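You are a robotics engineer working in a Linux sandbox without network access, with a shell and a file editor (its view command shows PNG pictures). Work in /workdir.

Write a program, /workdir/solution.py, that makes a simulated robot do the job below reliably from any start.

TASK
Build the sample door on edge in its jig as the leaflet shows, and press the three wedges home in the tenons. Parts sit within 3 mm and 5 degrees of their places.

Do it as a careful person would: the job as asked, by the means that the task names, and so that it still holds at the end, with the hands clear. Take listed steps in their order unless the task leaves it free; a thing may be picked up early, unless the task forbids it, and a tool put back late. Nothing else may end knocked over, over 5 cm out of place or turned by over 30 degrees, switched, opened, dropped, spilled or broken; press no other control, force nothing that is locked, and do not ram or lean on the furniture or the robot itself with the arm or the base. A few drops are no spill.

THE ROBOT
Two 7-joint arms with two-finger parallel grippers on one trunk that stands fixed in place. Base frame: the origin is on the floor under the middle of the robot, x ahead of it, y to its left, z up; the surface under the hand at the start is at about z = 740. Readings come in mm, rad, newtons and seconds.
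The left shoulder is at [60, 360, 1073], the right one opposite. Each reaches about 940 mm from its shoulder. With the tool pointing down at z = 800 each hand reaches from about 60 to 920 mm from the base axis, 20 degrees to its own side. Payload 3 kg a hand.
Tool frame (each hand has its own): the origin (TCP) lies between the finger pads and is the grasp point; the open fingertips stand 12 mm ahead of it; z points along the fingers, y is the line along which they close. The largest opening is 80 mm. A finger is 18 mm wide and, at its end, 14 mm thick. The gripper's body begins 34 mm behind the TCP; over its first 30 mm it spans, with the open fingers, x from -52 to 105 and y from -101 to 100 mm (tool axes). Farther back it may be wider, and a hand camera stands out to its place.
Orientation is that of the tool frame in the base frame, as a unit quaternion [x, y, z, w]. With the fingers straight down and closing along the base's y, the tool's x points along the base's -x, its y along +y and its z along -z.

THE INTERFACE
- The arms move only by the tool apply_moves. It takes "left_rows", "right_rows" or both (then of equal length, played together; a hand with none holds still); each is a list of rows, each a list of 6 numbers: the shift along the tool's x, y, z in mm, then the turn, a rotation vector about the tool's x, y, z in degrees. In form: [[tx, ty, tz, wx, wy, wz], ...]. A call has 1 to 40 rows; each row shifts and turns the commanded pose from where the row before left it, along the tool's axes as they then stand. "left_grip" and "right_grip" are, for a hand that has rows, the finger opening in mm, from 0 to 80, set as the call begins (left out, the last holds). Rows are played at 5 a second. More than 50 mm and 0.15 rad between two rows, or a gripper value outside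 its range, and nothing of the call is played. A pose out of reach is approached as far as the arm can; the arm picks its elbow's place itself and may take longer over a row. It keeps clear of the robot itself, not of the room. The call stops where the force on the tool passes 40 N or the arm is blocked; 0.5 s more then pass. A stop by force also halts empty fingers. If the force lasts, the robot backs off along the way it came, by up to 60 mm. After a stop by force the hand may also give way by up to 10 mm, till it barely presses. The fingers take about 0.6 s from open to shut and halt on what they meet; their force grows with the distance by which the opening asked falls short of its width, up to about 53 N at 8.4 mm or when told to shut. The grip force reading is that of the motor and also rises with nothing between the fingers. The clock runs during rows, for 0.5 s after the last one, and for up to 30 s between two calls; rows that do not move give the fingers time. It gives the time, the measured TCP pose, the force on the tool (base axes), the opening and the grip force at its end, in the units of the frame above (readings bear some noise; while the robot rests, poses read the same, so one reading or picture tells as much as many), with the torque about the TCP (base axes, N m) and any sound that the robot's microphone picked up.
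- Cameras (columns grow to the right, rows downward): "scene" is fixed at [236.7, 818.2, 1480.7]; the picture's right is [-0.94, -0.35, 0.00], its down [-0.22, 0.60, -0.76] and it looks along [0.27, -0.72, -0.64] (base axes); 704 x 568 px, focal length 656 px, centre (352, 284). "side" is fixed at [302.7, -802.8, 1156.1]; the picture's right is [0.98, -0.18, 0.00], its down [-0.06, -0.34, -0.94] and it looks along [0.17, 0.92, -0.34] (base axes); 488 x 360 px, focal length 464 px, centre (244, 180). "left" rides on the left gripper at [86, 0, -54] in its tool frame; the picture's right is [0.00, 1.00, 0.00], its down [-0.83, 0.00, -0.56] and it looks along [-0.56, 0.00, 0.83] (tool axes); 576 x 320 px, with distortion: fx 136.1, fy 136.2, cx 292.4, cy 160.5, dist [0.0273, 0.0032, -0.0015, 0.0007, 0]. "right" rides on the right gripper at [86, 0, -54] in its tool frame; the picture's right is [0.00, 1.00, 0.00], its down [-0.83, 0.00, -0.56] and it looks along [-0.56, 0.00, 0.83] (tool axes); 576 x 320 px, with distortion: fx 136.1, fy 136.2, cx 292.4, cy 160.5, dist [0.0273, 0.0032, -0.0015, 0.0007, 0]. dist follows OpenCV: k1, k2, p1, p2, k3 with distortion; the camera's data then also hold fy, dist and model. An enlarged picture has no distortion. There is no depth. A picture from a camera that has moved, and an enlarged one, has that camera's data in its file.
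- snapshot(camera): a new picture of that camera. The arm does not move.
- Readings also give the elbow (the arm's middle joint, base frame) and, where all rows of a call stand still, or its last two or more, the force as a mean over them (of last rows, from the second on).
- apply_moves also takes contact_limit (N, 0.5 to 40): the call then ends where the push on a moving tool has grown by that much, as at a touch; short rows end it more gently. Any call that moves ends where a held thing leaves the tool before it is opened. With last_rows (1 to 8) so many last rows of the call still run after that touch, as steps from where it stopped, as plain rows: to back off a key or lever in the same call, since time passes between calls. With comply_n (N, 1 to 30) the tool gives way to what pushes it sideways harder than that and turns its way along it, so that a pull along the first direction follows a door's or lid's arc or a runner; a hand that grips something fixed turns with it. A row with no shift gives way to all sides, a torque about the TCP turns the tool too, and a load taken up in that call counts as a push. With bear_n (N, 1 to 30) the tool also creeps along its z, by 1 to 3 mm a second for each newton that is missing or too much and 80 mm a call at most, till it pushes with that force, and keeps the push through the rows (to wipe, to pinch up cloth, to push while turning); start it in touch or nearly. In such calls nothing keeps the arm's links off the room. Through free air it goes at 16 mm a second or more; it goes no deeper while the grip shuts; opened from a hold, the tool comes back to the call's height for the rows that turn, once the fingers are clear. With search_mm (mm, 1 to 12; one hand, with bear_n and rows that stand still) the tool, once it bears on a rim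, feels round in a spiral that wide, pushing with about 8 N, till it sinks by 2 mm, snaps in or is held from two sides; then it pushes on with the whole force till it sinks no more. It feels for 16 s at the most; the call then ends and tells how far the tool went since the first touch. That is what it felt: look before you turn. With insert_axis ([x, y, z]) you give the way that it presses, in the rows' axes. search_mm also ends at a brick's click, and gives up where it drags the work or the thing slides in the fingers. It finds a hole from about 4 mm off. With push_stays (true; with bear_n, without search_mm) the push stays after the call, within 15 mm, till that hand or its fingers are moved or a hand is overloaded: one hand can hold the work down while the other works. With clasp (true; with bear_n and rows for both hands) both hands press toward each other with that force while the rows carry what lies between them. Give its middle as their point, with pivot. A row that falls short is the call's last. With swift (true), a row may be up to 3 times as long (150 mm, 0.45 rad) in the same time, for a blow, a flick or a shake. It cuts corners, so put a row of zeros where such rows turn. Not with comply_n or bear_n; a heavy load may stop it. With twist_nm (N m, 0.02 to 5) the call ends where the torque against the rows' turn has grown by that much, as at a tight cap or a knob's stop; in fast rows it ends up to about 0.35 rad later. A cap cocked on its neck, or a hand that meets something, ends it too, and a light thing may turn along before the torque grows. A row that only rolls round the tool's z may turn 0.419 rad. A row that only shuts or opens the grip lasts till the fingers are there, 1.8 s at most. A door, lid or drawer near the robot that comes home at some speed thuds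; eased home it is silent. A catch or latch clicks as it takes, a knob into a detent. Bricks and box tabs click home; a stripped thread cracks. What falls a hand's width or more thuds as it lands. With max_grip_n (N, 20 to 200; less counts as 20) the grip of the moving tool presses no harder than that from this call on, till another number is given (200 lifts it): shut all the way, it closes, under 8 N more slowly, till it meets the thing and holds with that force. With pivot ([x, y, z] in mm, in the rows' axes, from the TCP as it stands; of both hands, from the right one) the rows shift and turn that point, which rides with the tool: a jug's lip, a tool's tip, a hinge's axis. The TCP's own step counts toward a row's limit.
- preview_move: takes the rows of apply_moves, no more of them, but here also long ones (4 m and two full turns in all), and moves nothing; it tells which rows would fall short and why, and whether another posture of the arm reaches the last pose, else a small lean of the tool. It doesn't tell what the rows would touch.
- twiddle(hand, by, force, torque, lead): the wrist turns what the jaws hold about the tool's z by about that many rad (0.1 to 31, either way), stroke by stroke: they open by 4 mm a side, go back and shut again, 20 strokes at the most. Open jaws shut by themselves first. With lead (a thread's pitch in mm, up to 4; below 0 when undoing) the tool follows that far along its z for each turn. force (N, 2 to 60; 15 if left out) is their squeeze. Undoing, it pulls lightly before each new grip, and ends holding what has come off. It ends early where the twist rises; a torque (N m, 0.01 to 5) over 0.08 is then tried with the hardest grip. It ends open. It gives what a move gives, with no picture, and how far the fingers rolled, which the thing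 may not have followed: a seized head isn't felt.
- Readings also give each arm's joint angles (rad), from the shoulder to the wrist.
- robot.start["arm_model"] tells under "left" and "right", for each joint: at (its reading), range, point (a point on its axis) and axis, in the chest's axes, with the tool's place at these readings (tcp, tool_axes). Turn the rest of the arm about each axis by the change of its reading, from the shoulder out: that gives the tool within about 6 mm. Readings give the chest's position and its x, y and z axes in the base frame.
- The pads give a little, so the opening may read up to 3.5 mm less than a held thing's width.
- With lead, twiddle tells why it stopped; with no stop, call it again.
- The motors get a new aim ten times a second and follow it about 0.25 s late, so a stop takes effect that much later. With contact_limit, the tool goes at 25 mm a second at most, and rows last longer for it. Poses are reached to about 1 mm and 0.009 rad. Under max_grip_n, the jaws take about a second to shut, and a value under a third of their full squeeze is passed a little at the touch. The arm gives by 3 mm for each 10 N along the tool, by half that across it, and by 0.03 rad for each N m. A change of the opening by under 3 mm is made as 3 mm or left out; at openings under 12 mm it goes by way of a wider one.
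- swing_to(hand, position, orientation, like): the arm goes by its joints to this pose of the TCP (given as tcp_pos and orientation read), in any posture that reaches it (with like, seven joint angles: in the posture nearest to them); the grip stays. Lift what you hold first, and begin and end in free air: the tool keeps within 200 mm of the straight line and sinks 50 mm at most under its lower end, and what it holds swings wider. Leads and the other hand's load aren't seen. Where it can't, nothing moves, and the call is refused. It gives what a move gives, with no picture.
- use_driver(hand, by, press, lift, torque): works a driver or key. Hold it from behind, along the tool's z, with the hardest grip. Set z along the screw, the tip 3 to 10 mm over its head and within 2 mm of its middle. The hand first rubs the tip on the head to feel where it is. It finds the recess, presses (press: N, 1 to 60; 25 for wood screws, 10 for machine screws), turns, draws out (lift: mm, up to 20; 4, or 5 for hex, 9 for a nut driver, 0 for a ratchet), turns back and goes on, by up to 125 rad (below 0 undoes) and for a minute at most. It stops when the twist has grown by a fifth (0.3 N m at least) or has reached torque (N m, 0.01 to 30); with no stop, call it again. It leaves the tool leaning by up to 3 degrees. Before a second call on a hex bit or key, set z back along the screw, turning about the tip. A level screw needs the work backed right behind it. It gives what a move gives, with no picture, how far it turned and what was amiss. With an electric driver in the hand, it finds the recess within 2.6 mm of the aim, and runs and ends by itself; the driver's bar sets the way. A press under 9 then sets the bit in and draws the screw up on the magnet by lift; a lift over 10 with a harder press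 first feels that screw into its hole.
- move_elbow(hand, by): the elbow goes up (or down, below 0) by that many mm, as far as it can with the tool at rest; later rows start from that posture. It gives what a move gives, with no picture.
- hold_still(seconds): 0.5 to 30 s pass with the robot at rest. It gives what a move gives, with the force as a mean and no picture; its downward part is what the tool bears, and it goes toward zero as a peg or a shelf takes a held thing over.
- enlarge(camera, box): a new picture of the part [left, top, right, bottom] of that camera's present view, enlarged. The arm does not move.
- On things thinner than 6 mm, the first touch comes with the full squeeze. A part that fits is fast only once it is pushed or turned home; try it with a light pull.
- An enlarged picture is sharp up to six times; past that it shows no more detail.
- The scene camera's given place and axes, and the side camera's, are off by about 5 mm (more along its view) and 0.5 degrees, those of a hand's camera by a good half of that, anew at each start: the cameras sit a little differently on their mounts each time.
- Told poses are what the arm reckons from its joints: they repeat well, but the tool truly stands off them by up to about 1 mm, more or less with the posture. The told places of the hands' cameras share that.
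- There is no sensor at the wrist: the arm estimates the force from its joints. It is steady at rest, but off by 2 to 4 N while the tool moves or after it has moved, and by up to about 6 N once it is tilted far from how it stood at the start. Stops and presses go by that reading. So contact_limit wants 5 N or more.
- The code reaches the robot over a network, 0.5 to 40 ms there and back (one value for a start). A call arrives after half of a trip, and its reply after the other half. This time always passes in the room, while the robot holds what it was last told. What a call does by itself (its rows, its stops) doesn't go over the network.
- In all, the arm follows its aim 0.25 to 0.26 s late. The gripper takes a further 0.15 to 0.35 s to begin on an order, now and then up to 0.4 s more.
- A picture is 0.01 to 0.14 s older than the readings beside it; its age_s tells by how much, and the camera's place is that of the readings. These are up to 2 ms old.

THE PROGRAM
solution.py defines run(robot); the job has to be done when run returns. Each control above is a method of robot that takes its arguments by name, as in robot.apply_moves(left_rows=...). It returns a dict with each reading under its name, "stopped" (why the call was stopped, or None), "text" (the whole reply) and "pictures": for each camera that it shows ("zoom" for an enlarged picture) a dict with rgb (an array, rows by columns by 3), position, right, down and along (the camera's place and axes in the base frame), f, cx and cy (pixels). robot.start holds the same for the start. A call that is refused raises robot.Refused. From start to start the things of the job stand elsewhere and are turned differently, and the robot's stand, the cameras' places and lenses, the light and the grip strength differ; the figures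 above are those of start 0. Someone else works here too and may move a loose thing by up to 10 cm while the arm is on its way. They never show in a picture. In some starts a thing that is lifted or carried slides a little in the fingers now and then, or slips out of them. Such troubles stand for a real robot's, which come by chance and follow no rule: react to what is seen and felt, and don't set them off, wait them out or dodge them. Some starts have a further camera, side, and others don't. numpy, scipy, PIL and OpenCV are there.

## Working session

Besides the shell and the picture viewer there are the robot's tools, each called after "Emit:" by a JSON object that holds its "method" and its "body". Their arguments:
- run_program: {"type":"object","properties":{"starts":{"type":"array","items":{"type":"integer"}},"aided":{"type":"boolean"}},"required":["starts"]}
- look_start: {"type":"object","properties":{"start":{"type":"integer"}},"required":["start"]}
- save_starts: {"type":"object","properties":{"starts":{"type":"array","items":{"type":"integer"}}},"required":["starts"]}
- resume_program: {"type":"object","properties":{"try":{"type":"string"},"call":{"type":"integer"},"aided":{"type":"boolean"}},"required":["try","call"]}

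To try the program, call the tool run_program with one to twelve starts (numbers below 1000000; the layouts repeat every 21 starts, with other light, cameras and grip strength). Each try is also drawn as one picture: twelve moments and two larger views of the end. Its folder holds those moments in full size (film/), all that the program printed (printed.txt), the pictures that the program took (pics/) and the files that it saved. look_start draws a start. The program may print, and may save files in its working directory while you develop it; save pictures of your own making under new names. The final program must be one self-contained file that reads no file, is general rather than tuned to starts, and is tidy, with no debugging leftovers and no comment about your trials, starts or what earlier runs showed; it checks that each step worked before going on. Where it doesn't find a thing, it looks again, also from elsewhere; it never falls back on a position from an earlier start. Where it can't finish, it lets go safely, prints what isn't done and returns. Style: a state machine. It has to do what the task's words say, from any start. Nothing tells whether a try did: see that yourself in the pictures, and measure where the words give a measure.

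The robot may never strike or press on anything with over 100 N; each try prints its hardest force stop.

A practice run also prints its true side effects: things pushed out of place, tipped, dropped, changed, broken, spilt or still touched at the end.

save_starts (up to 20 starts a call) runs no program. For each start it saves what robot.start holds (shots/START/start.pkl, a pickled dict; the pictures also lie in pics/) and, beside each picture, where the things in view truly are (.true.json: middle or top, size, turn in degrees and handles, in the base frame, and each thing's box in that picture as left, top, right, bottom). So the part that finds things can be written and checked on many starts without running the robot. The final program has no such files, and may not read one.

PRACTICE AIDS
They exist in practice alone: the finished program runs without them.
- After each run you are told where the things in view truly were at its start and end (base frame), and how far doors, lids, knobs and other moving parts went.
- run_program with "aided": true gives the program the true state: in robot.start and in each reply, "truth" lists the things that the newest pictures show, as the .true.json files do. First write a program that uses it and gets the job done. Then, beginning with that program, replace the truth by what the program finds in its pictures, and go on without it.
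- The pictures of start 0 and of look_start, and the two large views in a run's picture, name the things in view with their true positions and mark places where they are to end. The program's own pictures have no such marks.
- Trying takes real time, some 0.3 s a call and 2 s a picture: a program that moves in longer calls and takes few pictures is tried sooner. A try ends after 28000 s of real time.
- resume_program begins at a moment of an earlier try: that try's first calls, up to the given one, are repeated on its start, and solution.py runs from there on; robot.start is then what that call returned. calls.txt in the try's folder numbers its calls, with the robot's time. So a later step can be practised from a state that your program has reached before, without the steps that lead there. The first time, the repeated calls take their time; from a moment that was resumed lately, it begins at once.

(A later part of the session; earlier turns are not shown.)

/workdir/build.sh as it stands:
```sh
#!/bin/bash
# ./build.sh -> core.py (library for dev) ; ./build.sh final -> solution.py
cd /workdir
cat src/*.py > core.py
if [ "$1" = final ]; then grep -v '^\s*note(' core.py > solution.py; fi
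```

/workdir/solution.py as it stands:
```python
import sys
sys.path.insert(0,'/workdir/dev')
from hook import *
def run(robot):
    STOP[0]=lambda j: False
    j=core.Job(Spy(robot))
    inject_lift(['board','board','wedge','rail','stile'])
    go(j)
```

```bash
cd /workdir && cat src/60_cell.py
```

```text
# ---------------------------------------------------------------- the robot in its workplace

STATIONS = ({"left": (((-230, 90, 330), (-30, 40)), ((80, 380, 310), (60, 200)), ((-200, 430, 330), (-20, 330))),
             "right": (((-20, -40, 350), (20, -20)), ((60, -300, 320), (20, -60)), ((-220, -330, 330), (-60, -200)))},
            {"left": (((90, 100, 340), (60, 0)), ((-60, 280, 330), (0, 300)), ((160, 450, 340), (150, 330))),
             "right": (((-250, -120, 330), (-80, 0)), ((110, -150, 350), (70, -60)), ((-40, -430, 330), (0, -300)))})


class Cell:
    """The robot, the things round it and the plain means to move and look among them."""

    def __init__(self, robot):
        self.robot, self.sounds, self.chance = robot, "", np.random.default_rng(0)
        self.arms = [Arm(name, robot.start) for name in ("left", "right")]
        self.bench, self.things = None, []
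        self.latest = None      # the part that a hand last went for

    def other(self, arm):
        return self.arms[arm is self.arms[0]]

    def take(self, reply):
        self.sounds += str(reply.get("heard", ""))
        for arm in self.arms:
            arm.read(reply)
            if arm.held:
                arm.held.pose = arm.tool @ arm.grip
        return reply["stopped"]

    def room(self, skip=()):
        """Boxes round the furniture and round all things but the skipped and the held ones."""
        if self.bench is None:
            return np.array([as_box(block(0, 1500, -1500, 1500, 0, BENCH_HEIGHT + 60))])
        held = [arm.held for arm in self.arms]
        return np.vstack([moved_boxes(self.bench, SURROUNDINGS)]
                         + [thing.boxes() for thing in self.things if thing not in skip and thing not in held])

    def room_for(self, arm, skip=()):
        """What the arm has to keep clear of once the other one rests."""
        other = self.other(arm)
        resting = grown(other.boxes(raised(other.rest, -50), other.rest_joints), 20)
        return np.vstack([self.room(skip), resting, arm.base_box()])

    def obstacles(self, arm, skip=()):
        other = self.other(arm)
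        load = [other.held.boxes()] if other.held and other.held not in (*skip, arm.held) else []
        return np.vstack([self.room(skip), other.boxes(), arm.base_box(), *load])

    # -- moving

    @staticmethod
    def rows(poses):
        twists = [to_twist(inverse(a) @ b) for a, b in zip(poses, poses[1:])]
        return [[*map(float, twist[:3]), *map(float, np.degrees(twist[3:]))] for twist in twists]

    def follow(self, arm, poses, **options):
        """Take the tool through the poses.  Returns why it stopped, or None."""
        rows = self.rows([arm.tool, *poses])
        for k in range(0, len(rows), 40):
            stopped = self.take(self.robot.apply_moves(**{arm.name + "_rows": rows[k:k + 40]}, **options))
            for holder in self.arms:
                if holder.held and (holder.opening < 3 or holder is arm and "left the tool" in str(stopped)):
                    thing, holder.held = holder.held, None
                    raise Lost(f"the {thing.name} has left the fingers")
            if stopped:
                return stopped
        return None

    def straight(self, arm, tool, step=20.0, **options):
        return self.follow(arm, between(arm.tool, tool, step, step / 4), **options)

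    def set_grip(self, arm, opening, **options):
        return self.follow(arm, [arm.tool], **{arm.name + "_grip": float(opening)}, **options)

    def way_to(self, arm, tool, joints):
        """Poses that lead round all obstacles to the tool pose and that the arm says it can follow, or None."""
        for path in itertools.islice(arm.routes(joints, self.obstacles(arm), tool is arm.rest), 8):
            poses = [arm.tool]
            for pose, following in zip(path, path[1:]):
                distance, angle = apart(poses[-1], following)
                if distance > (30 if arm.held else 42) or angle > 7.5 or len(poses) == 1:
                    poses += between(poses[-1], pose, 45, 8)
            poses += between(poses[-1], tool, 15, 4)
            rows = self.rows([poses[i] for i in np.linspace(0, len(poses) - 1, min(len(poses), 41)).astype(int)])
            text = self.robot.preview_move(**{arm.name + "_rows": rows})["text"]
            if "every row is in reach" in text:
                return poses[1:]
            note(f"preview {arm.name} {len(poses)} {text[:250]}")
        return None

    def try_travel(self, arm, tool):
        """Go to a pose in free air, sending the other arm away if need be.  False if the hand does not get there."""
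        joints, strain = arm.postures(tool)
        if not np.isfinite(strain[0]):
            return False
        poses, other = self.way_to(arm, tool, joints[0]), self.other(arm)
        if (poses is None and tool is not arm.rest and not other.held
                and next(arm.routes(joints[0], self.room_for(arm)), None) is not None):
            poses = self.way_to(arm, tool, joints[0]) if self.park(other) else None
        if poses is None:
            note(f"no way for {arm.name}")
            return False
        stopped = self.follow(arm, poses)
        if stopped:
            raise Trouble(f"the {arm.name} hand was stopped on its way: {stopped}")
        distance, angle = apart(arm.tool, tool)
        note(f"travel {arm.name} left {distance:.1f} {angle:.1f} joints {arm.joints} planned {joints[0]}", quiet=distance < 8 and angle < 3)
        if distance > 8 or angle > 3:
            return False
        sunk = -np.diff(arm.forward([joints[0], arm.joints])[1][:, 3, 2])[0]
        if sunk > 20:
            self.take(self.robot.move_elbow(hand=arm.name, by=float(sunk)))
            note(f"elbow {arm.name} up {sunk:.0f} joints {arm.joints} planned {joints[0]}", quiet=True)
        if distance > 1.5 or angle > 0.6:
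            self.straight(arm, tool)
        return True

    def travel(self, arm, tool):
        if not self.try_travel(arm, tool):
            raise Trouble(f"the {arm.name} hand does not get to its next place")

    def park(self, arm):
        """Send an arm to its resting place.  False if it is there already."""
        if apart(arm.tool, arm.rest)[0] < 10:
            return False
        if not self.try_travel(arm, arm.rest):
            self.try_travel(self.other(arm), self.other(arm).rest)
            self.travel(arm, arm.rest)
        return True

    # -- looking

    def shoot(self, arm, points, fineness, most=4):
        """Enlarged pictures that cover the points at about that many mm a pixel."""
        camera = arm.camera
        local = moved(inverse(arm.tool @ arm.mount @ camera.pose), points)
        pixels = camera.pixels(local)
        inside = (local[:, 2] > 25) & (pixels > 0).all(1) & (pixels < camera.size * (1, 0.9)).all(1)
        if not inside.any():
            return []
        pixels, depth = pixels[inside], np.median(local[inside, 2])
        low, high = pixels.min(0) - 4, pixels.max(0) + 4
        zoom = np.clip(depth / camera.lens[0, 0] / fineness, 1, 6)
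        while True:
            counts = np.ceil((high - low) * zoom / camera.size - 0.02).astype(int)
            cells = np.unique(((pixels - low) / (high - low) * counts).astype(int), axis=0)
            if len(cells) <= most:
                break
            zoom *= 0.93
        half = camera.size / np.clip((camera.size * counts / (high - low)).min(), 1, 6) / 2
        blockers = np.vstack([moved_boxes(arm.tool, hand_boxes(arm.opening - 1.5)), self.other(arm).boxes()])
        blockers = np.delete(blockers, [11, 12], 0)     # the camera itself and its stalk
        station, views = Posed(), []
        for cell in cells:
            middle = np.clip(low + (cell + 0.5) * (high - low) / counts, half, camera.size - half)
            box = np.rint([*(middle - half), *(middle + half)]).astype(int).tolist()
            picture = self.robot.enlarge(camera=arm.name, box=box)["pictures"]["zoom"]
            views.append(View(picture, arm.tool @ arm.mount, camera, station, blockers))
        return views

    def viewpoints(self, arm, target, eyes):
        """Tool poses with the camera at one of the eyes and the target well in its picture, and their costs."""
        turns = np.array([(turn(Z, yaw) @ turn(Y, pitch) @ turn(X, roll) @ DOWN)[:3, :3] for yaw, pitch, roll
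                          in itertools.product(range(0, 360, 20), (-30, -15, 0, 15, 30), (-20, 0, 20))])
        tools, costs = [], []
        for eye, cost in eyes:
            sight = (target - eye) @ (turns @ arm.mount[:3, :3])
            across, down = (sight[:, :2] / np.maximum(sight[:, 2:], 1)).T
            for i in np.flatnonzero((np.abs(across) < 0.7) & (down > -0.7) & (down < 0.05)):
                tools.append(frame(turns[i], eye - turns[i] @ arm.mount[:3, 3]))
                costs.append(cost + across[i] ** 2 + 2 * (down[i] + 0.3) ** 2 + 2 * (1 + turns[i, 2, 2]))
        return np.array(tools).reshape(-1, 4, 4), np.array(costs)

    def aim(self, arm, target, eyes, wanted=None):
        """Bring the camera to the best of the eyes, [(place, cost)], from which it sees the wanted points."""
        tools, costs = self.viewpoints(arm, target, eyes)
        if not len(tools):
            return False
        joints, strain = arm.postures(tools)
        costs = costs + strain + 0.25 * np.abs(joints - arm.joints).max(1)
        obstacles, hiding, ranked = self.obstacles(arm), self.other(arm).boxes(), []
        for i in np.argsort(costs)[:400]:
            if not np.isfinite(costs[i]) or len(ranked) > 2 and costs[i] > min(ranked)[0]:
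                break
            if arm.gaps(tools[i], obstacles, None, arm.load(), joints[i])[0] > 22:
                hidden = 0.0
                if wanted is not None:
                    eye = (tools[i] @ arm.mount)[:3, 3]
                    boxes = np.vstack([hiding, moved_boxes(tools[i], hand_boxes(arm.opening)[:7])])
                    hidden = np.mean(rays_into_boxes(eye, unit(wanted - eye), boxes)
                                     < np.linalg.norm(wanted - eye, axis=1) - 3)
                ranked.append((costs[i] + 4 * hidden, i))
        return any(self.try_travel(arm, tools[i]) for _, i in sorted(ranked)[:3])

    def thing(self, name):
        return next(thing for thing in self.things if thing.name == name)

    def all_but(self, thing):
        return [other for other in self.things if other is not thing]

    def area_points(self, area=WORK_AREA):
        low, high = area.min(0), area.max(0)
        return moved(self.bench, [(x, y, 15) for x in np.arange(low[0], high[0], 30)
                                  for y in np.arange(low[1], high[1], 30)])

    def first_look(self):
        """Find the bench, its fixtures and the leaflet from high above."""
        ground = np.array([(x, y, BENCH_HEIGHT) for x in range(250, 1151, 50) for y in range(-650, 651, 50)])
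        for arm in self.arms:
            self.straight(arm, raised(arm.tool, max(0, BENCH_HEIGHT + 400 - arm.tool[2, 3])), 35)
        views = []
        for x, y in ((470, 230), (560, 380), (380, 330)):
            for arm in self.arms:
                self.travel(arm, shift(x, y * arm.side, BENCH_HEIGHT + 400) @ turn(Y, -15) @ DOWN)
            for arm in self.arms:
                new = self.shoot(arm, ground, 1.8, 4)
                arm.camera.balance([view.rgb for view in new])
                views += new
            bench, match = find_bench(views)
            leaflet, leaflet_match = find_leaflet(views, bench)
            note(f"bench {match:.2f} {bench[:3, 3].round()} leaflet {leaflet_match:.2f} {leaflet[:3, 3].round()}")
            if match > 0.4 and leaflet_match > 0.7:
                self.bench = bench
                self.things = [Thing(name, SHAPES[name], bench @ pose) for name, pose in FIXTURES.items()]
                self.things.append(Thing("leaflet", SHAPES["leaflet"], leaflet))
                return views
        raise Trouble("the jig was not found")

    def survey(self, stations, radius=430.0, scatter=0.0):
        """Pictures of the work area from near each arm's stations, given as eye and target on the bench."""
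        views, area = [], self.area_points()
        for arm in [arm for arm in self.arms if arm.name in stations]:
            self.park(self.other(arm))
            for eye, target in stations[arm.name]:
                eye, target = moved(self.bench, [eye, (*target, 0)]) + self.chance.normal(0, scatter, 3) * (1, 1, 0)
                eyes = [(eye + (dx, 0, dz), (abs(dx) + dz) / 100) for dx in (0, -70, 70, -140) for dz in (0, 70)]
                if self.aim(arm, target, eyes):
                    middle = target + (eye - target) * radius / 860
                    views += self.shoot(arm, area[np.linalg.norm((area - middle)[:, :2], axis=1) < radius], radius / 430)
        return views

    def look_round(self, place, scatter):
        """Closer pictures of the bench round a place."""
        x, y, _ = moved(inverse(self.bench), place)
        eyes = [((x + dx, y + dy, 250), (x, y)) for dx, dy in ((-130, 0), (30, -120), (30, 120))]
        return self.survey({"left" if place[1] > 0 else "right": eyes}, 180.0, scatter)

    def calibrate(self, views):
        """Fit the fixtures, the leaflet and the cameras' mounts to the views."""
        priors = {thing: (thing.pose, np.array([6, 6, 2, 0.002, 0.002, 0.02])) for thing in self.things}
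        priors.update({arm.camera: (np.eye(4), MOUNT_ERROR) for arm in self.arms})
        fit(views, self.things, {**priors, **station_priors(views)}, (), (9.0, 4.0, 1.5))
        self.bench = self.thing("jig").pose @ inverse(FIXTURES["jig"])

    def close_look(self, arm, things, middle, radius, fineness=0.3, most=3):
        """Pictures of as much of the things as lies within the radius of the middle."""
        points = np.vstack([moved(thing.pose, thing.shape.points) for thing in things])
        return self.shoot(arm, points[np.linalg.norm(points - middle, axis=1) < radius], fineness, most)

    def arm_error(self, views, references):
        """Maps true poses to the poses that the arm tells where it took the views."""
        view = views[0]
        fit(views, references, {view.station: (np.eye(4), 2 * ARM_ERROR)}, self.things, (4.0, 2.0, 1.0))
        error = view.told @ view.camera.pose @ inverse(view.pose)
        view.station.pose = np.eye(4)
        return error
```

```bash
cd /workdir && sed -n 1,300p src/70_hands.py
```

```text
# ---------------------------------------------------------------- taking, passing on and setting down

ROLLS = (-18, -12, -6, 6, 12, 18)
STAND_OFF = 60.0
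EASY = 3.5      # the highest cost of a grasp that is taken without making room first

# How a part may be set down: on a face if the hold allows it, else with an end first or on edge.
FLAT = [(turn(axis, angle), 0) for axis in (X, Y) for angle in (90, -90)]
ASLANT = [(turn(axis, angle), 20 + abs(abs(angle) - 90) / 5) for slant in (15, 30, 50) for axis in (X, Y)
          for angle in (90 + slant, 90 - slant, slant - 90, -slant - 90)]
ON_EDGE = [(np.eye(4), 20), (turn(X, 180), 20)]
RESTS = {"stile": [(np.eye(4), 0), (turn(X, 90), 3), (turn(X, -90), 3), (turn(X, 180), 6)],
         "rail": FLAT + ASLANT, "board": FLAT[:2] + ON_EDGE + ASLANT, "wedge": FLAT + ON_EDGE + ASLANT}


def fingertips(tilt):
    """The tool pose, tilted by so many degrees, in which the lowest edge of the fingertips lies at the origin."""
    return turn(Y, tilt) @ shift(9 * np.sign(tilt), 0, -12)


class Pick:
    """A way for one arm to take one thing."""

    def __init__(self, cost, arm, thing, grasp, opening):
        self.cost, self.arm, self.thing, self.grasp, self.opening = cost, arm, thing, grasp, opening


class Hands(Cell):
    def pick_costs(self, arm, thing, grasps, extra=()):
        obstacles = np.vstack([self.room_for(arm, [thing]), *extra])
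        costs, openings = free_grasps(thing.pose, grasps, obstacles)
        tools = thing.pose @ grasps.poses
        costs = arm.reach_costs(tools, costs, obstacles)
        before = offset(tools, -STAND_OFF * way_in(tools))
        return np.where(np.isfinite(arm.reach_costs(before, costs, obstacles)), costs, np.inf), openings

    def plan_pick(self, thing, onward=None, extra=()):
        """The best way to take the thing, or None.  onward(arm, grasps) gives the cost of what follows."""
        best, chance = None, np.random.default_rng(len(thing.attempts))
        for rolls in ((0,), ROLLS):
            grasps = grasps_of(thing.name, rolls)
            for arm in self.arms:
                costs, openings = self.pick_costs(arm, thing, grasps, extra)
                free = np.flatnonzero(np.isfinite(costs))
                if len(free):
                    totals = costs[free] + (onward(arm, grasps[free]) if onward else 0)
                    totals += thing.attempts.count(arm.name) * (0.5 + 2 * chance.random(len(free)))
                    i = free[totals.argmin()]
                    if best is None or totals.min() < best[0]:
                        best = totals.min(), Pick(costs[i], arm, thing, grasps[i], openings[i])
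            if best and best[1].cost < 2.5:
                break

    def covered(self, thing, others):
        """True if one of the others lies on the thing."""
        others = [other.boxes() for other in others if other is not thing]
        lifted = moved_boxes(raised(np.tile(thing.pose, (3, 1, 1)), (4, 10, 20)), thing.shape.boxes)
        return bool(others) and least_gaps(lifted, np.vstack(others)).min() < -1.5

    def confirm(self, arm, thing, likely=()):
        """Look at the thing from close by and put its pose right.  Asks less of one that was found here again."""
        views = self.close_look(arm, [thing], arm.tool[:3, 3] + 60 * arm.tool[:3, 2], 190, 0.45)
        value, pose = look_for(views, thing, [thing.pose, levelled(thing.pose), *likely], self.all_but(thing))
        flat = levelled(pose)
        gap = rays_into_boxes(flat[:3, 3], -Z[None], self.room([thing]))[0] - thing.shape.high[1]
        if thing.shape.colour != "wood" and abs(flat[2, 1]) > 0.999 and abs(gap) < 5:    # a thin part on its face
            flat_value, flat = look_for(views, thing, [raised(flat, -gap)], self.all_but(thing), LYING)
            note(f"flat {flat_value:.2f} against {value:.2f} gap {gap:.1f}")
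            pose = flat if flat_value > value - 0.15 else pose
        note(f"confirm {thing.name} q {value:.2f} moved {np.round(apart(thing.pose, pose), 1)}", views=views, things=[Thing(thing.name, thing.shape, pose)])
        if value < 0.48 - 0.06 * min(len(thing.attempts), 4):
            raise Lost(f"the {thing.name} is not where it was")
        thing.pose = pose

    def close_on(self, arm, thing, tool, way, grasp):
        """Feel the way in, shut the fingers and check the width of what they hold."""
        start, near = arm.tool, offset(tool, -35 * way)
        if self.follow(arm, between(start, near, 8, 2) + between(near, tool, 8, 2), contact_limit=8):
            self.straight(arm, start)
            raise Lost(f"the fingers met something beside the {thing.name}")
        self.set_grip(arm, 0)
        if not grasp.widths - 11 < arm.opening < grasp.widths + 2.5 or arm.opening < 3:
            self.set_grip(arm, min(80, max(arm.opening, grasp.widths) + 8))
            self.straight(arm, start)
            raise Lost(f"the fingers did not get the {thing.name}")
        grip = inverse(arm.tool) @ thing.pose @ grasp.poses @ inverse(grasp.holds)
        arm.held, arm.grip = thing, offset(grip, (inverse(grasp.holds)[1, 3] - grip[1, 3]) * Y)

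    def lift(self, arm, height=70.0):
        """Take the hand up or back into the open, by the freest of a few straight ways."""
        start, obstacles = arm.tool, self.obstacles(arm)
        ways = [Z, -way_in(start), -start[:3, 2]] + [unit(Z + 0.4 * turn(Z, yaw)[:3, 0]) for yaw in range(0, 360, 45)]

        def freedom(option):
            way, length = option
            tools = np.array([offset(start, way * distance) for distance in (8, 20, 40, height, length)])
            if not arm.solve(tools[-1], arm.joints)[1][0]:
                return -np.inf
            gaps = arm.gaps(tools, obstacles, None, arm.load())
            return np.minimum(gaps[:4], 3).sum() + min(gaps[4], 16) / 8 + way[2] - length / 100

        way, length = max(itertools.product(ways, (height, height + 50)), key=freedom)
        stopped = self.straight(arm, offset(start, 20 * way), 10, contact_limit=15)
        stopped = stopped or self.straight(arm, offset(start, length * way))
        if stopped:
            raise Lost(f"the {arm.name} hand was stopped as it rose: {stopped}")

    def take_up(self, pick):
        """Take a thing and lift it.  False if the hand does not get there or turns out to have no room."""
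        arm, thing = pick.arm, pick.thing
        tool = thing.pose @ pick.grasp.poses
        if not self.approach(arm, thing, offset(tool, -STAND_OFF * way_in(tool)), pick.opening):
            return False
        tool = thing.pose @ pick.grasp.poses
        if arm.gaps(tool, self.obstacles(arm, [thing]))[0] < -0.3:
            return False
        self.close_on(arm, thing, tool, way_in(tool), pick.grasp)
        self.lift(arm)
        self.measure_grip(arm)
        thing.attempts = []
        return True

    def approach(self, arm, thing, tool, opening):
        self.park(self.other(arm))
        self.set_grip(arm, opening)
        thing.attempts.append(arm.name)
        self.latest = thing
        if not self.try_travel(arm, tool):
            return False
        self.confirm(arm, thing)
        return True

    def measure_grip(self, arm, views=None):
        """Find how the held part lies in the fingers, also after it has slid."""
        thing = arm.held
        views = views or self.close_look(arm, [thing], arm.tool[:3, 3], 200)
        value, pose = in_fingers(views, thing, arm.tool, self.all_but(thing))
        note(f"grip {thing.name} q {value:.2f} opening {arm.opening} change {to_twist(inverse(arm.tool) @ pose @ inverse(arm.grip)) * [1, 1, 1, 57, 57, 57]}", views=views, things=[Thing(thing.name, thing.shape.outline, pose)])
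        if value < 0.3:
            raise Trouble(f"the {thing.name} cannot be made out in the fingers")
        thing.pose, arm.grip = pose, inverse(arm.tool) @ pose

    def let_go(self, arm):
        """Open the fingers as far as there is room, so that nothing clings to them, and take the hand away."""
        thing, arm.held = arm.held, None
        obstacles, way = self.obstacles(arm, [thing]), way_in(arm.tool)
        tools = np.array([offset(arm.tool, -distance * way) for distance in (0, 20, 40, STAND_OFF)])
        openings = np.minimum(arm.opening + np.array([40, 30, 20, 12, 8]), 80)
        gaps = np.array([arm.gaps(tools, obstacles, opening).min() for opening in openings])
        self.set_grip(arm, openings[np.argmax(gaps > min(gaps.max() - 0.2, 2))])
        stopped = self.straight(arm, tools[-1], 12)
        if stopped:
            raise Lost(f"the {arm.name} hand caught on its way back: {stopped}")

    # -- from hand to hand

    def in_sight(self, arm, tools, target):
        """True for the tool poses from which no thing in the room hides the target from the camera."""
        return box_gaps(rod_box((tools @ arm.mount)[:, :3, 3], target, 30), self.room()).min(1) > 0

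    def meeting_places(self, holder, others, costs):
        """Tool poses for the holder, best first, at which the free hand should reach one of the others."""
        partner, chance, count = self.other(holder), np.random.default_rng(0), 30000
        parts = np.tile(np.eye(4), (count, 1, 1))
        parts[:, :3, :3] = Rotation.random(count, random_state=0).as_matrix()
        parts[:, :3, 3] = (chance.uniform((-170, -200, 110), (0, 200, 360), (count, 3))
                           + (self.bench[0, 3], 0, BENCH_HEIGHT))
        parts[:len(others)] = holder.held.pose
        which = np.arange(count) % len(others)
        tools = {holder: parts @ inverse(holder.grip), partner: parts @ others[which]}
        total = costs[which] + (parts[:, 2, 3] - BENCH_HEIGHT) / 250
        guess = total.copy()
        for arm, tool in tools.items():
            wrist = tool[:, :3, 3] - 215 * tool[:, :3, 2]
            guess += (np.linalg.norm(tool[:, :3, 2] - unit((0.3, -0.6 * arm.side, -0.7)), axis=1) ** 2
                      + ((np.linalg.norm(wrist - arm.pivots[0], axis=1) - 520) / 170) ** 2)
        guess[:len(others)] = -1
        kept, joints = np.argsort(guess)[:900], {}
        total = total[kept]
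        for arm in self.arms:
            joints[arm], strain = arm.postures(tools[arm][kept])
            total += strain + 0.4 * np.abs(joints[arm] - arm.joints).max(1)
        room = np.vstack([self.room(), holder.base_box(), partner.base_box()])
        for k in np.argsort(total)[:min(250, np.isfinite(total).sum())]:
            mine, theirs = tools[holder][kept[k]], tools[partner][kept[k]]
            held = holder.boxes(mine, joints[holder][k])
            if (holder.gaps(mine, room, None, holder.load(), joints[holder][k])[0] > 45
                    and holder.gaps(along_z(mine, -STAND_OFF), room)[0] > 20
                    and partner.gaps(theirs, room, None, None, joints[partner][k])[0] > 30
                    and box_gaps(partner.link_boxes(joints[partner][k])[0], held).min() > 45
                    and partner.gaps(theirs, held[-4:])[0] > 45
                    and self.in_sight(partner, theirs[None], parts[kept[k], :3, 3])[0]):
                note(f"meet cost {total[k]:.1f} at {parts[kept[k], :3, 3]} stay {kept[k] < len(others)}")
                yield mine

    def meet(self, holder, others, costs):
        """Bring the held part to where the free hand reaches one of the other tool poses, given in the part's frame.

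        Both hands go there; returns the index of the pose.
        """
        partner = self.other(holder)
        for tool in itertools.islice(self.meeting_places(holder, others, costs), 12):
            if apart(tool, holder.tool)[0] > 1:
                if holder.gaps(tool, partner.boxes(), None, holder.load(), holder.postures(tool)[0])[0] < 30:
                    self.park(partner)
                if not self.try_travel(holder, tool):
                    continue
            tools, obstacles = holder.held.pose @ others, self.obstacles(partner)
            joints, strain = partner.postures(tools)
            total = costs + strain + 0.4 * np.abs(joints - partner.joints).max(1)
            total[partner.gaps(tools, obstacles, None, None, joints) < 10] = np.inf
            total[partner.gaps(tools, self.room(), None, None, joints) < 20] = np.inf
            total[~self.in_sight(partner, tools, holder.held.pose[:3, 3])] = np.inf
            for i in np.argsort(total)[:3]:
                if total[i] < costs.min() + 5 and self.try_travel(partner, tools[i]):
                    return i
        raise Trouble("the hands find no place to meet")

    @staticmethod
    def beside(hold, width, grasps):
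        """The gap between a hand that holds a part and another that comes to each of the grasps."""
        stages = ((0, 0), (0, 20), (30, 20), (60, 20))
        holding = np.vstack([moved_boxes(along_z(hold, -back), hand_boxes(width + play)) for back, play in stages])
        return np.min([least_gaps(moved_boxes(along_z(grasps.holds, -back), hand_boxes(grasps.widths + play)), holding, 25)
                       for back, play in stages], axis=0)

    def pass_on(self, giver, grasps, costs):
        """Hand the held part to the other hand, which takes it with one of the cheapest of these grasps."""
        taker, thing = self.other(giver), giver.held
        best = np.argsort(costs)[:min(6, (costs < costs.min() + 1.5).sum())]
        self.set_grip(taker, min(80, grasps.widths[best].max() + 22))
        grasp = grasps[best[self.meet(giver, along_z(grasps.holds[best], -STAND_OFF), costs[best])]]
        self.set_grip(taker, min(80, grasp.widths + 22))
        views = self.close_look(taker, [thing], thing.pose[:3, 3], 200, 0.4, 2)
        poses = [thing.pose @ shift(*slide * thing.shape.length_axis) for slide in (0, -6, 6, -12, 12)]
        value, pose = look_for(views, Thing(thing.name, thing.shape.outline, thing.pose), poses, self.all_but(thing))
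        note(f"pass_on q {value:.2f} moved {np.round(apart(pose, thing.pose), 1)}", views=views, things=[Thing(thing.name, thing.shape, pose)])
        if value < 0.4:
            self.measure_grip(giver)
            return
        tool = pose @ grasp.holds
        if taker.gaps(tool, giver.boxes())[0] < 1:
            thing.pose, giver.grip = pose, inverse(giver.tool) @ pose
            return
        self.close_on(taker, Thing(thing.name, thing.shape, pose), tool, tool[:3, 2], grasp)
        taker.held, giver.held = thing, None
        self.set_grip(giver, min(80, giver.opening + 20))
        if self.straight(giver, along_z(giver.tool, -STAND_OFF - 20), 12):
            raise Trouble(f"the {giver.name} hand caught on the {thing.name}")
        self.park(giver)
        self.measure_grip(taker)

    def view_side(self, holder, side):
        """The free hand's pictures of one narrow side of the held rail or stile."""
        thing, looker = holder.held, self.other(holder)
        rail = family(thing.name) == "rail"
        face = (shift(z=-10) if rail else turn(Y, -90)) @ turn(Z, 90 - 90 * side) @ shift(18)
        strip = moved(face, np.outer(np.linspace(-1, 1, 12), (0, 0, 55 if rail else 145)) + X)
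        hand = moved_boxes(inverse(holder.grip), hand_boxes(holder.opening))
        poses, hidden = [], []
        for rise, aside, roll in itertools.product((-40, 0, 40), (-20, 0, 20), range(0, 360, 60)):
            pose = face @ turn(Z, aside) @ turn(Y, rise - 90) @ turn(Z, roll) @ shift(*-looker.mount[:3, 3] - 190 * Z)
            eye = (pose @ looker.mount)[:3, 3]
            if least_gaps(moved_boxes(pose[None], hand_boxes(looker.opening)), hand)[0] > 30:
                poses.append(pose)
                hidden.append(np.isfinite(rays_into_boxes(eye, unit(strip - eye), hand)).mean())
        self.meet(holder, np.array(poses), 5 * np.array(hidden))
        return self.close_look(looker, [thing], thing.pose[:3, 3], 200, 0.3, 1 if rail else 3)

    def identify(self, holder):
        """Tell the kind of a held rail or stile, and which way its groove faces."""
        thing, others = holder.held, self.all_but(holder.held)
        if family(thing.name) == "rail":
            grooved = [groove_darkness(self.view_side(holder, side), thing, side, others) > 0.23 for side in (1, -1)]
            if not any(grooved):
                raise Trouble("no groove is seen on the rail")
            name, pose = "lock rail" if all(grooved) else "end rail", thing.pose @ turn(Z, 0 if grooved[0] else 180)
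        else:
            scores = sum(stile_evidence(self.view_side(holder, side), thing, others) for side in (1, -1))
            note(f"stile scores {scores}")
            best = variants(STILES, thing.pose)[scores.argmax()]
            name, pose = best.name, best.pose
        thing.name, thing.shape, thing.sure = name, SHAPES[name], True
        thing.pose, holder.grip = pose, inverse(holder.tool) @ pose

    # -- making room

    def easy_grasps(self, thing):
        """The cheapest grasp from straight above for each place along the part and each way round."""
        grasps = grasps_of(thing.name)
        tips, bottom = along_z(thing.pose @ grasps.poses, 12), moved(thing.pose, thing.shape.corners)[:, 2].min()
        upright = np.flatnonzero((tips[:, 2, 2] < -0.97) & (tips[:, 2, 3] > bottom + 1))
        grasps = grasps[upright[np.argsort(grasps.costs[upright])]]
        kinds = np.column_stack([grasps.poses[:, :3, 3] @ thing.shape.length_axis, grasps.poses[:, :3, 0]])
        return grasps[np.sort(np.unique(kinds.round(), axis=0, return_index=True)[1])]

    def ease(self, poses, grasps, obstacles):
        """For each pose of a part, the room (up to 12 mm) that its freest grasp has, less where it is hard to reach."""
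```

```bash
cd /workdir && sed -n 300,450p src/70_hands.py; cat src/80_door.py
```

```text
        """For each pose of a part, the room (up to 12 mm) that its freest grasp has, less where it is hard to reach."""
        tools = (poses[:, None] @ grasps.poses).reshape(-1, 4, 4)
        boxes = moved_boxes(tools, np.tile(hand_boxes(grasps.widths + 16), (len(poses), 1, 1)))
        lowest = obstacles[:, 2] < BENCH_HEIGHT
        room = np.minimum(least_gaps(boxes, obstacles[~lowest], 12), least_gaps(boxes, obstacles[lowest], 12) * 10)
        reach = np.min([np.abs(np.linalg.norm((tools[:, :3, 3] - arm.pivots[0])[:, :2], axis=1) - 550)
                        for arm in self.arms], axis=0)
        return (room - np.maximum(reach - 190, 0) / 4).reshape(len(poses), -1).max(1, initial=-99)

    def on_bench(self, points, margin):
        local = moved(inverse(self.bench), points)[..., :2]
        return ((local > np.maximum(BENCH_TOP[0], WORK_AREA[0])[:2] + margin)
                & (local < BENCH_TOP[-1, :2] - margin)).all(-1)

    def slides(self, thing):
        """The moves that bring a lying part to more room, best first, with nothing in their way."""
        obstacles, lifted, middle = self.room([thing]), raised(levelled(thing.pose), 3.5), thing.boxes()[0, :3]
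        sideways = (0, -12, 12, -30, 30, -55, 55, -85, 85, -120, 120, -170, 170, -230, 230)
        moves = np.array([shift(*(middle + (x, y, 0))) @ turn(Z, yaw) @ shift(*-middle)
                          for x, y, yaw in itertools.product(range(-120, 121, 6), sideways, range(-48, 49, 6))])
        moves = moves[self.on_bench((moves @ thing.pose)[:, :3, 3], 45 if thing.shape.colour == "wood" else 20)
                      & (least_gaps(thing.boxes(moves @ lifted), obstacles, 5) > 1.5)]
        if not len(moves):
            return moves
        least = min(box_gaps(thing.boxes(lifted), obstacles).min(), 2) - 0.5
        paths = np.array([between(lifted, move @ lifted, 1e9, 1e9, 8) for move in moves]).reshape(-1, 4, 4)
        moves = moves[least_gaps(thing.boxes(paths), obstacles, 5).reshape(-1, 8).min(1) > least]
        poses = np.concatenate([moves @ thing.pose, thing.pose[None]])
        ease = self.ease(poses, self.easy_grasps(thing), obstacles)
        sizes = np.array([np.dot(apart(pose, thing.pose), (1, 1.5)) for pose in poses])
        gain = (ease - ease[-1] - sizes / 25)[:-1]
        return moves[np.argsort(-gain)[:(gain > 0).sum()]]

    def presses(self, arm, thing):
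        """The best tool poses, in a lying part's frame, with the fingertips on its back; their openings and costs."""
        box, along = thing.boxes()[0], unit(thing.pose[:3, :3] @ thing.shape.length_axis * (1, 1, 0))
        axes = np.column_stack([np.cross(along, -Z), along, -Z])
        width, length, height = np.abs(axes.T @ box[6:].reshape(3, 3)) @ box[3:6]
        spread = np.clip(2 * length - 45, 0, 75)
        hands = [(spread, 0, 0), (spread, 0, 180), *itertools.product([0], (0, -0.5, 0.5), range(0, 360, 30))]
        tools, openings, costs = map(np.array, zip(*[
            (frame(axes, box[:3]) @ shift(x * width, y * length, -height) @ turn(Z, yaw) @ fingertips(tilt),
             opening, (tilt / 40) ** 2 + abs(x) + 3 * abs(y) + 2 * (opening < spread))
            for (opening, y, yaw), x, tilt in itertools.product(hands, (0, -0.7, 0.7), range(-30, 31, 15))]))
        room = self.room_for(arm, [thing])
        for above in (raised(tools, STAND_OFF), raised(tools, 25), tools):
            costs[least_gaps(moved_boxes(above, hand_boxes(openings)), room, 5) < 2] = np.inf
        costs = arm.reach_costs(tools, costs + thing.attempts.count(arm.name), room)
        best = np.argsort(costs)[:min(40, np.isfinite(costs).sum())]
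        return inverse(thing.pose) @ tools[best], openings[best], costs[best]

    def plan_drag(self, thing, needed):
        """A way to slide a lying part, by the fingertips on its back, to where a grasp costs no more than needed."""
        pose, tried = thing.pose, []
        if np.abs(pose[2, :3]).max() < 0.99 or abs(pose[2, :3] @ thing.shape.length_axis) > 0.1:
            return None
        presses = {arm: found for arm in self.arms if len((found := self.presses(arm, thing))[0])}
        for goal in self.slides(thing)[:400] @ pose if presses else ():
            if len(tried) > 7 or any(sum(apart(goal, other)) < 14 for other in tried):
                continue
            options = []
            for arm, (tools, openings, costs) in presses.items():
                room = self.room_for(arm, [thing])
                gaps = [least_gaps(moved_boxes(step @ tools, hand_boxes(openings)), room, 5)
                        for step in between(pose, goal, 25, 10, 2)]
                costs = arm.reach_costs(goal @ tools, np.where(np.min(gaps, axis=0) > 2, costs, np.inf), room)
                options.append((costs.min(), arm, tools[costs.argmin()], openings[costs.argmin()]))
            cost, arm, press, opening = min(options, key=first)
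            if np.isfinite(cost):
                tried.append(goal)
                thing.pose = goal
                pick, thing.pose = self.plan_pick(thing), pose
                if (pick.cost if pick else np.inf) <= needed:
                    note(f"drag {thing.name} by {(goal - pose)[:3, 3]} {apart(goal, pose)[1]:.0f} deg {arm.name} cost {cost:.1f} opening {opening} then {pick and pick.cost}")
                    return arm, thing, press, opening, goal
        return None

    def drag(self, arm, thing, press, opening, goal):
        if not self.approach(arm, thing, raised(thing.pose @ press, STAND_OFF), opening):
            return
        start = thing.pose
        self.straight(arm, raised(start @ press, 12))
        if self.straight(arm, raised(start @ press, -9), 3, contact_limit=5):
            end = goal @ press
            end[2, 3] = arm.tool[2, 3]
            self.straight(arm, end, 7, bear_n=7, insert_axis=(-arm.tool[2, :3]).tolist())
            thing.pose = goal
        self.lift(arm, 50)
        self.confirm(arm, thing, between(goal, start, 6, 3))

    def parking_places(self, arm, extra=(), shunned=()):
        """A few different tool poses that set the held part down, best first.

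        It can be taken from there again although the extra boxes stand, and lies well off the shunned things.
        """
        thing, obstacles, opening = arm.held, self.room_for(arm), min(80, arm.opening + 14)
        spots = [moved(self.bench, (x, y, 0)) for x in range(-215, 320, 25) for y in range(-480, 450, 30)]
        options, places = [], []
        for face, penalty in RESTS[family(thing.name)]:
            if any(cost <= penalty for cost, _ in options):
                break
            face = raised(face, -moved(face, thing.shape.corners)[:, 2].min())
            fall = max(0, 1 - arm.gaps(face @ inverse(arm.grip), as_box(BENCH_TOP)[None], opening)[0])
            if (face @ inverse(arm.grip))[2, 2] > -0.2 or fall > 10:
                continue
            face, penalty = raised(face, fall), penalty + fall
            turns = np.array([turn(Z, yaw) @ face for yaw in range(0, 360, 15)])
            poses = offset(np.tile(turns, (len(spots), 1, 1)), np.repeat(spots, len(turns), 0))
            poses = poses[self.on_bench(posed_points(poses, thing.shape.corners), 8).all(1)]
            clear = least_gaps(thing.boxes(poses), obstacles[obstacles[:, 2] > BENCH_HEIGHT], 30)
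            poses, clear = poses[clear > 12], clear[clear > 12]
            costs = penalty + np.linalg.norm(poses[:, :3, 3] - thing.pose[:3, 3], axis=1) / 300 + (30 - clear) / 12
            for other in shunned:
                if other is not thing and len(poses):
                    costs += (115 - least_gaps(thing.boxes(poses), other.boxes(), 115)) / 15
            poses, costs = poses[np.argsort(costs)[:1500]], np.sort(costs)[:1500]
            grasps = self.easy_grasps(Thing(thing.name, thing.shape, face))
            again = grasps[np.flatnonzero(np.linalg.norm(grasps.poses[:, :3, 3], axis=1) < 50)[:12]]
            if len(again.poses) and len(poses):
                costs += np.where(self.ease(poses, again, np.vstack([self.room(), *extra])) > 7, 0, 15)
            tools = poses @ inverse(arm.grip)
            costs += np.where(arm.gaps(tools, obstacles, opening) > 0.3, 0, np.inf)
            costs += np.degrees(np.arccos(np.clip((tools[:, :3, 0] @ arm.tool[:3, 0]), -1, 1))) / 150
            costs = arm.reach_costs(tools, costs, obstacles)
            options += [(costs[i], tools[i]) for i in np.argsort(costs)[:300] if np.isfinite(costs[i])]
        for _, tool in sorted(options, key=first):
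            if len(places) < 6 and all(sum(apart(tool, other)) > 100 for other in places):
                places.append(tool)
        return places

    def set_down(self, arm, extra=(), shunned=()):
        """Lay the held part on the bench.  False if there is no place for it."""
        self.park(self.other(arm))
        for tool in self.parking_places(arm, extra, shunned):
            if self.try_travel(arm, raised(tool, 45)):
                self.straight(arm, raised(tool, 12))
                self.lower(arm, 15)
                return True
        return False

    def lower(self, arm, depth):
        """Go down until the held part touches, and let it go."""
        self.straight(arm, raised(arm.tool, -depth), 4, contact_limit=6)
        self.let_go(arm)

# ---------------------------------------------------------------- fitting the parts into the door

STILE_TOP = JIG_FLOOR + 2 * STILE_HALF
TENON_TOP = STILE_TOP - SHOULDER_LOW + RAIL_HALF
DOOR_TOP = STILE_TOP - SHOULDER_LOW + SHOULDER_HIGH + 2 * STILE_HALF

# A part goes in tilted, so that one long edge of it dips under the rim, and is slid against the far
# wall before it is set upright.  Height of the rim over the bench, half width at that edge, tilt
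# (degrees), where the edge starts and ends across the door, how deep it dips.
ENTRIES = {"hinge stile": (26.0, 11.0, 8.0, -2.5, 1.2, 3.3), "rail": (STILE_TOP, 4.5, 15.0, -2.3, 2.0, 2.5),
           "board": (TENON_TOP, 4.5, 0.0, 0.0, 0.0, 2.0), "lock stile": (TENON_TOP, SLOT, 20.0, 3.5, -2.0, 2.2),
           "wedge": (DOOR_TOP, 4.3, 15.0, -0.6, 1.6, 1.6)}


class Seat:
    """A place in the door, in the jig's frame, and the thing that sits there."""

    def __init__(self, name, x, z, base=None, turned=False):
        self.name, self.base = name, base
        self.fill(None)
        self.place, self.spin = shift(x, 0, z), turn(Z, 180 * turned)
        self.entry = ENTRIES.get(name) or ENTRIES[family(name)]
        self.bottom = SHAPES[name].low[2]
        self.depth = self.entry[0] - z - self.bottom
        self.play = 0.7 if name == "hinge stile" else 1.3      # step along the door between attempts

    def fill(self, thing):
        self.thing, self.snapped, self.checks, self.settled = thing, False, 0, False

    def takes(self, thing):
        return thing.name == self.name if thing.sure else family(thing.name) == family(self.name)

    def pose(self, jig, across=0.0, height=0.0, tilt=0.0):
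        """The seated pose, or one that is shifted and tilted about the leading edge."""
        door = self.base.thing.pose @ inverse(self.base.place) if self.base and self.base.thing else jig
        edge = shift(0, self.entry[1], self.bottom)
        return door @ self.place @ shift(0, across, height) @ edge @ turn(X, -tilt) @ inverse(edge) @ self.spin

    def rise(self, jig, pose):
        """How far the higher end of a thing in that pose is above its place."""
        ends = np.outer((-1, 1), SHAPES[self.name].high * X)
        return (moved(pose, ends) - moved(self.pose(jig), ends))[:, 2].max()

    def hover(self, jig):
        """Over the rim; a stile waits to one side, where it does not hide the door from the camera."""
        return self.pose(jig, 30 if family(self.name) == "stile" else self.entry[3], self.depth + 12, self.entry[2])

    def way_in(self, jig):
        _, _, tilt, start, end, dip = self.entry
        steps = [(start, -12, tilt), (start, -4, tilt), (start, dip, tilt), (start, dip, tilt)]
        if tilt:
            steps += [((start + end) / 2, dip, tilt), (end, dip, tilt), (end, dip + 0.4, tilt)]
            steps += [(end, dip + 0.4 + 2 * t, tilt * (1 - t)) for t in np.linspace(0, 1, 7)[1:]]
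            steps += [(end, dip + 3.5, 0), (0, dip + 3.5, 0)]
        poses = [self.pose(jig, across, self.depth - depth, angle) for across, depth, angle in steps]
        return self.end_first(poses) if self.name == "hinge stile" else poses

    def end_first(self, poses):
        """The way in with one end dipping first and sliding against its wall, for a pocket that has no lead-in."""
        end = shift(SHAPES[self.name].high[0], 0, self.bottom)
        stages = [(0, -2.5, 1.3), (1, -2.5, 1.3), (2, -2.5, 1.3), (2, -2.5, 1.3), (2, 1.6, 1.3), (2, 1.6, 1.3), (2, 1.6, 0.6)]
        stages += [(k, 1.6 if k < 4 else 0.5, 0) for k in range(2, len(poses))]
        return [poses[k] @ shift(along) @ end @ turn(Y, pitch) @ inverse(end) for k, along, pitch in stages]


def leaflet_steps():
    """The seats, step by step as the leaflet shows them."""
    hinge = Seat("hinge stile", 0, JIG_FLOOR + STILE_HALF)
    lock, rail = Seat("lock stile", 0, DOOR_TOP - STILE_HALF, hinge), STILE_TOP - SHOULDER_LOW
    rails = [Seat("end rail", -PITCH, rail, hinge), Seat("lock rail", 0, rail, hinge),
             Seat("end rail", PITCH, rail, hinge, True)]
    boards = [[Seat(colour + " board", x, STILE_TOP - GROOVE + BOARD_HALF * (2 * row + 1), hinge)
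               for x in (PITCH / 2, -PITCH / 2)] for row, colour in enumerate(("red", "white", "red"))]
    wedges = [Seat("wedge", x, TENON_TOP - FORK_DEPTH + WEDGE_HALF, lock) for x in (0, PITCH, -PITCH)]
    return [[hinge], rails, *boards, [lock], wedges]


class Fitter(Hands):
    def __init__(self, robot):
        super().__init__(robot)
        self.steps = leaflet_steps()
        self.seats = [seat for step in self.steps for seat in step]

    @property
    def jig(self):
        return self.thing("jig").pose

    def built(self):
        return [seat.thing for seat in self.seats if seat.thing]

    def seat_costs(self, arm, seat, holds, widths):
        """For tool poses in the part's frame: the cost of fitting it so, which way round, and the height to let go at."""
        obstacles, symmetries = self.room_for(arm), SHAPES[seat.name].symmetries
        costs, drops = np.full((2, len(symmetries), len(holds)), np.inf)
        board = family(seat.name) == "board"
        heights, needed = ([135, 110, *range(84, -1, -6)], 3.0) if board else ([24, 12, 0], 0.3)
        for k, symmetry in enumerate(symmetries):
            tools = seat.pose(self.jig) @ symmetry @ holds
            left = np.flatnonzero((tools[:, 2, 2] < -0.45) & (tools[:, 2, 3] > seat.pose(self.jig)[2, 3] - 4)
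                                  & ((widths < 20) | (not board)))
            if not len(left):
                continue
            hand, room = hand_boxes(widths[left] + 8), np.full(len(tools), -1.0)
            free = np.min([least_gaps(moved_boxes(pose @ symmetry @ holds[left], hand), obstacles, 5)
                           for pose in (seat.hover(self.jig), seat.way_in(self.jig)[2])], axis=0) > 0.5
            for height in [h for h in heights if h < seat.depth]:
                gaps = least_gaps(moved_boxes(raised(tools[left[free]], height), hand[free]), obstacles, 5)
                free[free] = gaps > needed
                drops[k, left[free]], room[left[free]] = height, gaps[gaps > needed]
            cost = (3 * (1 + tools[:, 2, 2]) + 3 * np.abs(tools[:, :3, 1] @ self.jig[:3, 0]) + drops[k] / 25
                    + np.maximum(4 - room, 0) / 4)
            cost[drops[k] > (85 if board else 0)] = np.inf
            costs[k] = arm.reach_costs(raised(tools, np.minimum(drops[k], 100)), cost, obstacles)
        best, each = costs.argmin(0), np.arange(len(holds))
        return costs[best, each], best, drops[best, each]

    def seat_grasps(self, arm, name, seats):
        """The square grasps that let the arm fit the part into one of the seats, with all their costs."""
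        grasps = grasps_of(name)
        costs = grasps.costs + np.min([self.seat_costs(arm, seat, grasps.holds, grasps.widths)[0] for seat in seats], axis=0)
        if family(name) == "rail":
            costs += 1.5 * (grasps.widths > 10)
        return grasps[np.isfinite(costs)], costs[np.isfinite(costs)]

    def line_up(self, arm, seat):
        """Look at the held part and the door together.  Returns the arm's error there."""
        references, kind = [self.thing("jig"), *self.built()], family(seat.name)
        rim = moved(seat.pose(self.jig), (0, 0, seat.depth + seat.bottom))
        views = self.close_look(arm, [arm.held, *references], rim, 150 if kind == "stile" else 100, 0.25, 4)
        error = self.arm_error(views, references)
        if kind == "rail":
            views += self.close_look(arm, [arm.held], arm.tool[:3, 3], 50, 0.3, 1)
        self.measure_grip(arm, views)
        note(f"line_up {seat.name} {seat.place[0, 3]} {arm.name} error {to_twist(inverse(arm.tool) @ error @ arm.tool) * [1, 1, 1, 57, 57, 57]}", views=views, things=references)
        return error

    def snap_heard(self):
        return "snap" in self.sounds or "click" in self.sounds

    def enter(self, seat, thing):
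        """Take the thing to be in its seat until a look shows otherwise."""
        seat.fill(thing)
        seat.snapped, thing.pose, thing.loose = self.snap_heard(), seat.pose(self.jig), False

    def sink(self, arm, seat, goal, drop):
        """Lower the part that has entered its seat, and press a wedge.  True if it goes deep enough."""
        self.straight(arm, raised(goal, 0 if drop else -6), 5, contact_limit=18)
        note(f"  lowered drop {drop} at {to_twist(inverse(goal) @ arm.tool) * [1, 1, 1, 57, 57, 57]} force {arm.force}")
        short = arm.tool[2, 3] - goal[2, 3]
        if seat.name != "wedge":
            return short < 6
        if short < 10 and not self.snap_heard():
            self.follow(arm, [arm.tool] * 10, bear_n=30, insert_axis=(-arm.tool[2, :3]).tolist())
            note(f"  pressed at {to_twist(inverse(goal) @ arm.tool) * [1, 1, 1, 57, 57, 57]} force {arm.force}")
        return short < 10 or self.snap_heard()

    def insert(self, arm, seat):
        """Bring the held part into its seat and let it go.  False if the hold does not allow that."""
        thing, self.sounds = arm.held, ""
        self.park(self.other(arm))
        for attempt, along in enumerate((0.0, 0.0, 0.0, 1.0, -1.0, 2.0, -2.0)):
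            costs, which, drops = self.seat_costs(arm, seat, inverse(arm.grip)[None], np.array([arm.opening]))
            if not np.isfinite(costs[0]):
                return False
            symmetry, hover = thing.shape.symmetries[which[0]], seat.hover(self.jig)
            if attempt == 0 or apart(thing.pose, hover @ symmetry)[1] > 45:
                self.travel(arm, raised(hover, 35) @ symmetry @ inverse(arm.grip))
            self.straight(arm, hover @ symmetry @ inverse(arm.grip))
            before = arm.grip
            error = offset(self.line_up(arm, seat), self.jig[:3, 0] * along * seat.play)
            if max(apart(before, arm.grip)) > 4:
                continue
            hold = symmetry @ inverse(arm.grip)
            way = [error @ pose @ hold for pose in seat.way_in(self.jig)]
            stopped = self.follow(arm, between(arm.tool, way[0], 12, 3) + way[1:])
            note(f"  entered {attempt} {stopped} at {to_twist(inverse(way[-1] @ inverse(hold) @ inverse(symmetry)) @ arm.tool @ inverse(hold) @ inverse(symmetry)) * [1, 1, 1, 57, 57, 57]} force {arm.force}")
            if not stopped and self.sink(arm, seat, error @ seat.pose(self.jig, 0, drops[0]) @ hold, drops[0]):
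                self.enter(seat, thing)
                self.let_go(arm)
                return True
            if self.straight(arm, raised(arm.tool, way[0][2, 3] - arm.tool[2, 3]), 6):
                raise Trouble(f"the {thing.name} is stuck")
        thing.sure = thing.shape.colour != "wood"
        raise Trouble(f"the {thing.name} does not go in")

    def press_down(self, seat, pose):
        """Push the seat's thing, which is in that pose, down with the shut fingertips; a stile at its higher end."""
        shape, self.sounds = seat.thing.shape, ""
        spots = moved(pose, [(x, 0, shape.high[2]) for x in ((-95, 95) if family(seat.name) == "stile" else (0,))])
        tools = np.array([frame(self.jig[:3, :3], spots[spots[:, 2].argmax()]) @ turn(Z, yaw) @ DOWN
                          @ fingertips(tilt) for yaw in range(0, 360, 90) for tilt in (0, -15, 15)])
        options = []
        for arm in self.arms:
            room = self.room_for(arm, [seat.thing])
            costs = np.where(arm.gaps(raised(tools, -4), room, 0) > 1.5, 40 * (1 + tools[:, 2, 2]), np.inf)
            options += [(cost, arm, tool, room) for cost, tool in zip(arm.reach_costs(tools, costs, room), tools)]
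        cost, arm, tool, room = min(options, key=first)
        if np.isfinite(cost):
            above = raised(tool, self.jig[2, 3] + max(TENON_TOP + 55, tool[2, 3] - self.jig[2, 3] + 25) - tool[2, 3])
            way = np.array(between(raised(tool, 6), raised(tool, -seat.rise(self.jig, pose) - 14), 1.5, 1))
            self.park(self.other(arm))
            self.set_grip(arm, 0)
            self.travel(arm, above)
            if not self.straight(arm, way[0], 10):
                self.follow(arm, way[arm.gaps(way, room) > 0.5], contact_limit=36 if seat.name == "wedge" else 20)
            note(f"  press {seat.name} {arm.name} at {to_twist(inverse(tool) @ arm.tool) * [1, 1, 1, 57, 57, 57]} force {arm.force}")
            seat.snapped |= self.snap_heard()
            self.straight(arm, above, 12)

    def inspect(self, views, seat):
        """Whether the seat's thing is there (None if it is hidden), and its pose.  A new one may sit high."""
        thing, nominal, others = seat.thing, seat.pose(self.jig), self.all_but(seat.thing)
        value, pose, needed = 1.0, nominal, 0.42 if thing.shape.colour == "wood" else 0.3
        if not seat.settled:
            fits = [look_for(views, thing, [raised(nominal, height)], others, SEATED)
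                    for height in np.arange(0, seat.depth, 4)]
            value, pose = max(fits, key=lambda pair: pair[0] - min(apart(pair[1], nominal)[0], 8) / 150)
            pose = pose if value > needed else nominal
        share, count = coloured_share(views, Thing(thing.name, thing.shape, pose), others)
        note(f"{'check' if seat.settled and share > 0.7 else 'seen'} {seat.name} {seat.place[0, 3]} q {value:.2f} colour {share:.2f} {count} off {to_twist(inverse(nominal) @ pose) * [1, 1, 1, 57, 57, 57]}")
        return None if count < 5 else bool(share > 0.45 and value > needed), pose

    def view_door(self, arm, seat):
        """Pictures of the door's face from the robot's side that show the thing in this seat."""
        things = [self.thing("jig"), *self.built()]
        wanted = moved(seat.pose(self.jig), seat.thing.shape.lattice(0))
        middle = (wanted.mean(0) + np.mean([thing.pose[:3, 3] for thing in things], axis=0)) / 2
        eyes = [(middle + self.jig[:3, :3] @ (x * arm.side, y, z), abs(x) / 40 + abs(y - z - 10) / 70)
                for x in (0, 50, 110) for y, z in ((240, 160), (210, 200), (170, 240), (120, 280))]
        if not self.aim(arm, middle, eyes, wanted):
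            return []
        views = self.close_look(arm, things, middle, 230, 0.45, 4)
        fit(views, things[:2], station_priors(views), self.things, (3.0, 1.2))
        note("view_door", views=views, things=things)
        return views
```

```bash
cd /workdir && ./build.sh && cat dev/mk.sh && export OMP_NUM_THREADS=1 && (time python dev/fake.py 0 2 13 14 > /tmp/fa.txt 2>&1 &  time python dev/fake.py 15 1 3 4 > /tmp/fb.txt 2>&1; wait); tail -20 /tmp/fa.txt /tmp/fb.txt
```

```text
#!/bin/bash
# dev/mk.sh 'stop expr' [run call] : writes a dev stub into solution.py
cd /workdir; ./build.sh
if [ -n "$2" ]; then P=$(ls -d /workdir/runs/$2_*)/st/$(printf %04d $3).pkl; J="restore(robot,'$P')"; else J="core.Job(Spy(robot))"; fi
cat > solution.py <<F
import sys
sys.path.insert(0,'/workdir/dev')
from hook import *
def run(robot):
    STOP[0]=lambda j: $1
    j=$J
    $4
    go(j)
F
real	3m17.814s
user	3m15.923s
sys	0m0.630s

real	3m24.845s
user	6m39.119s
sys	0m1.002s
tail: option used in invalid context -- 2
```

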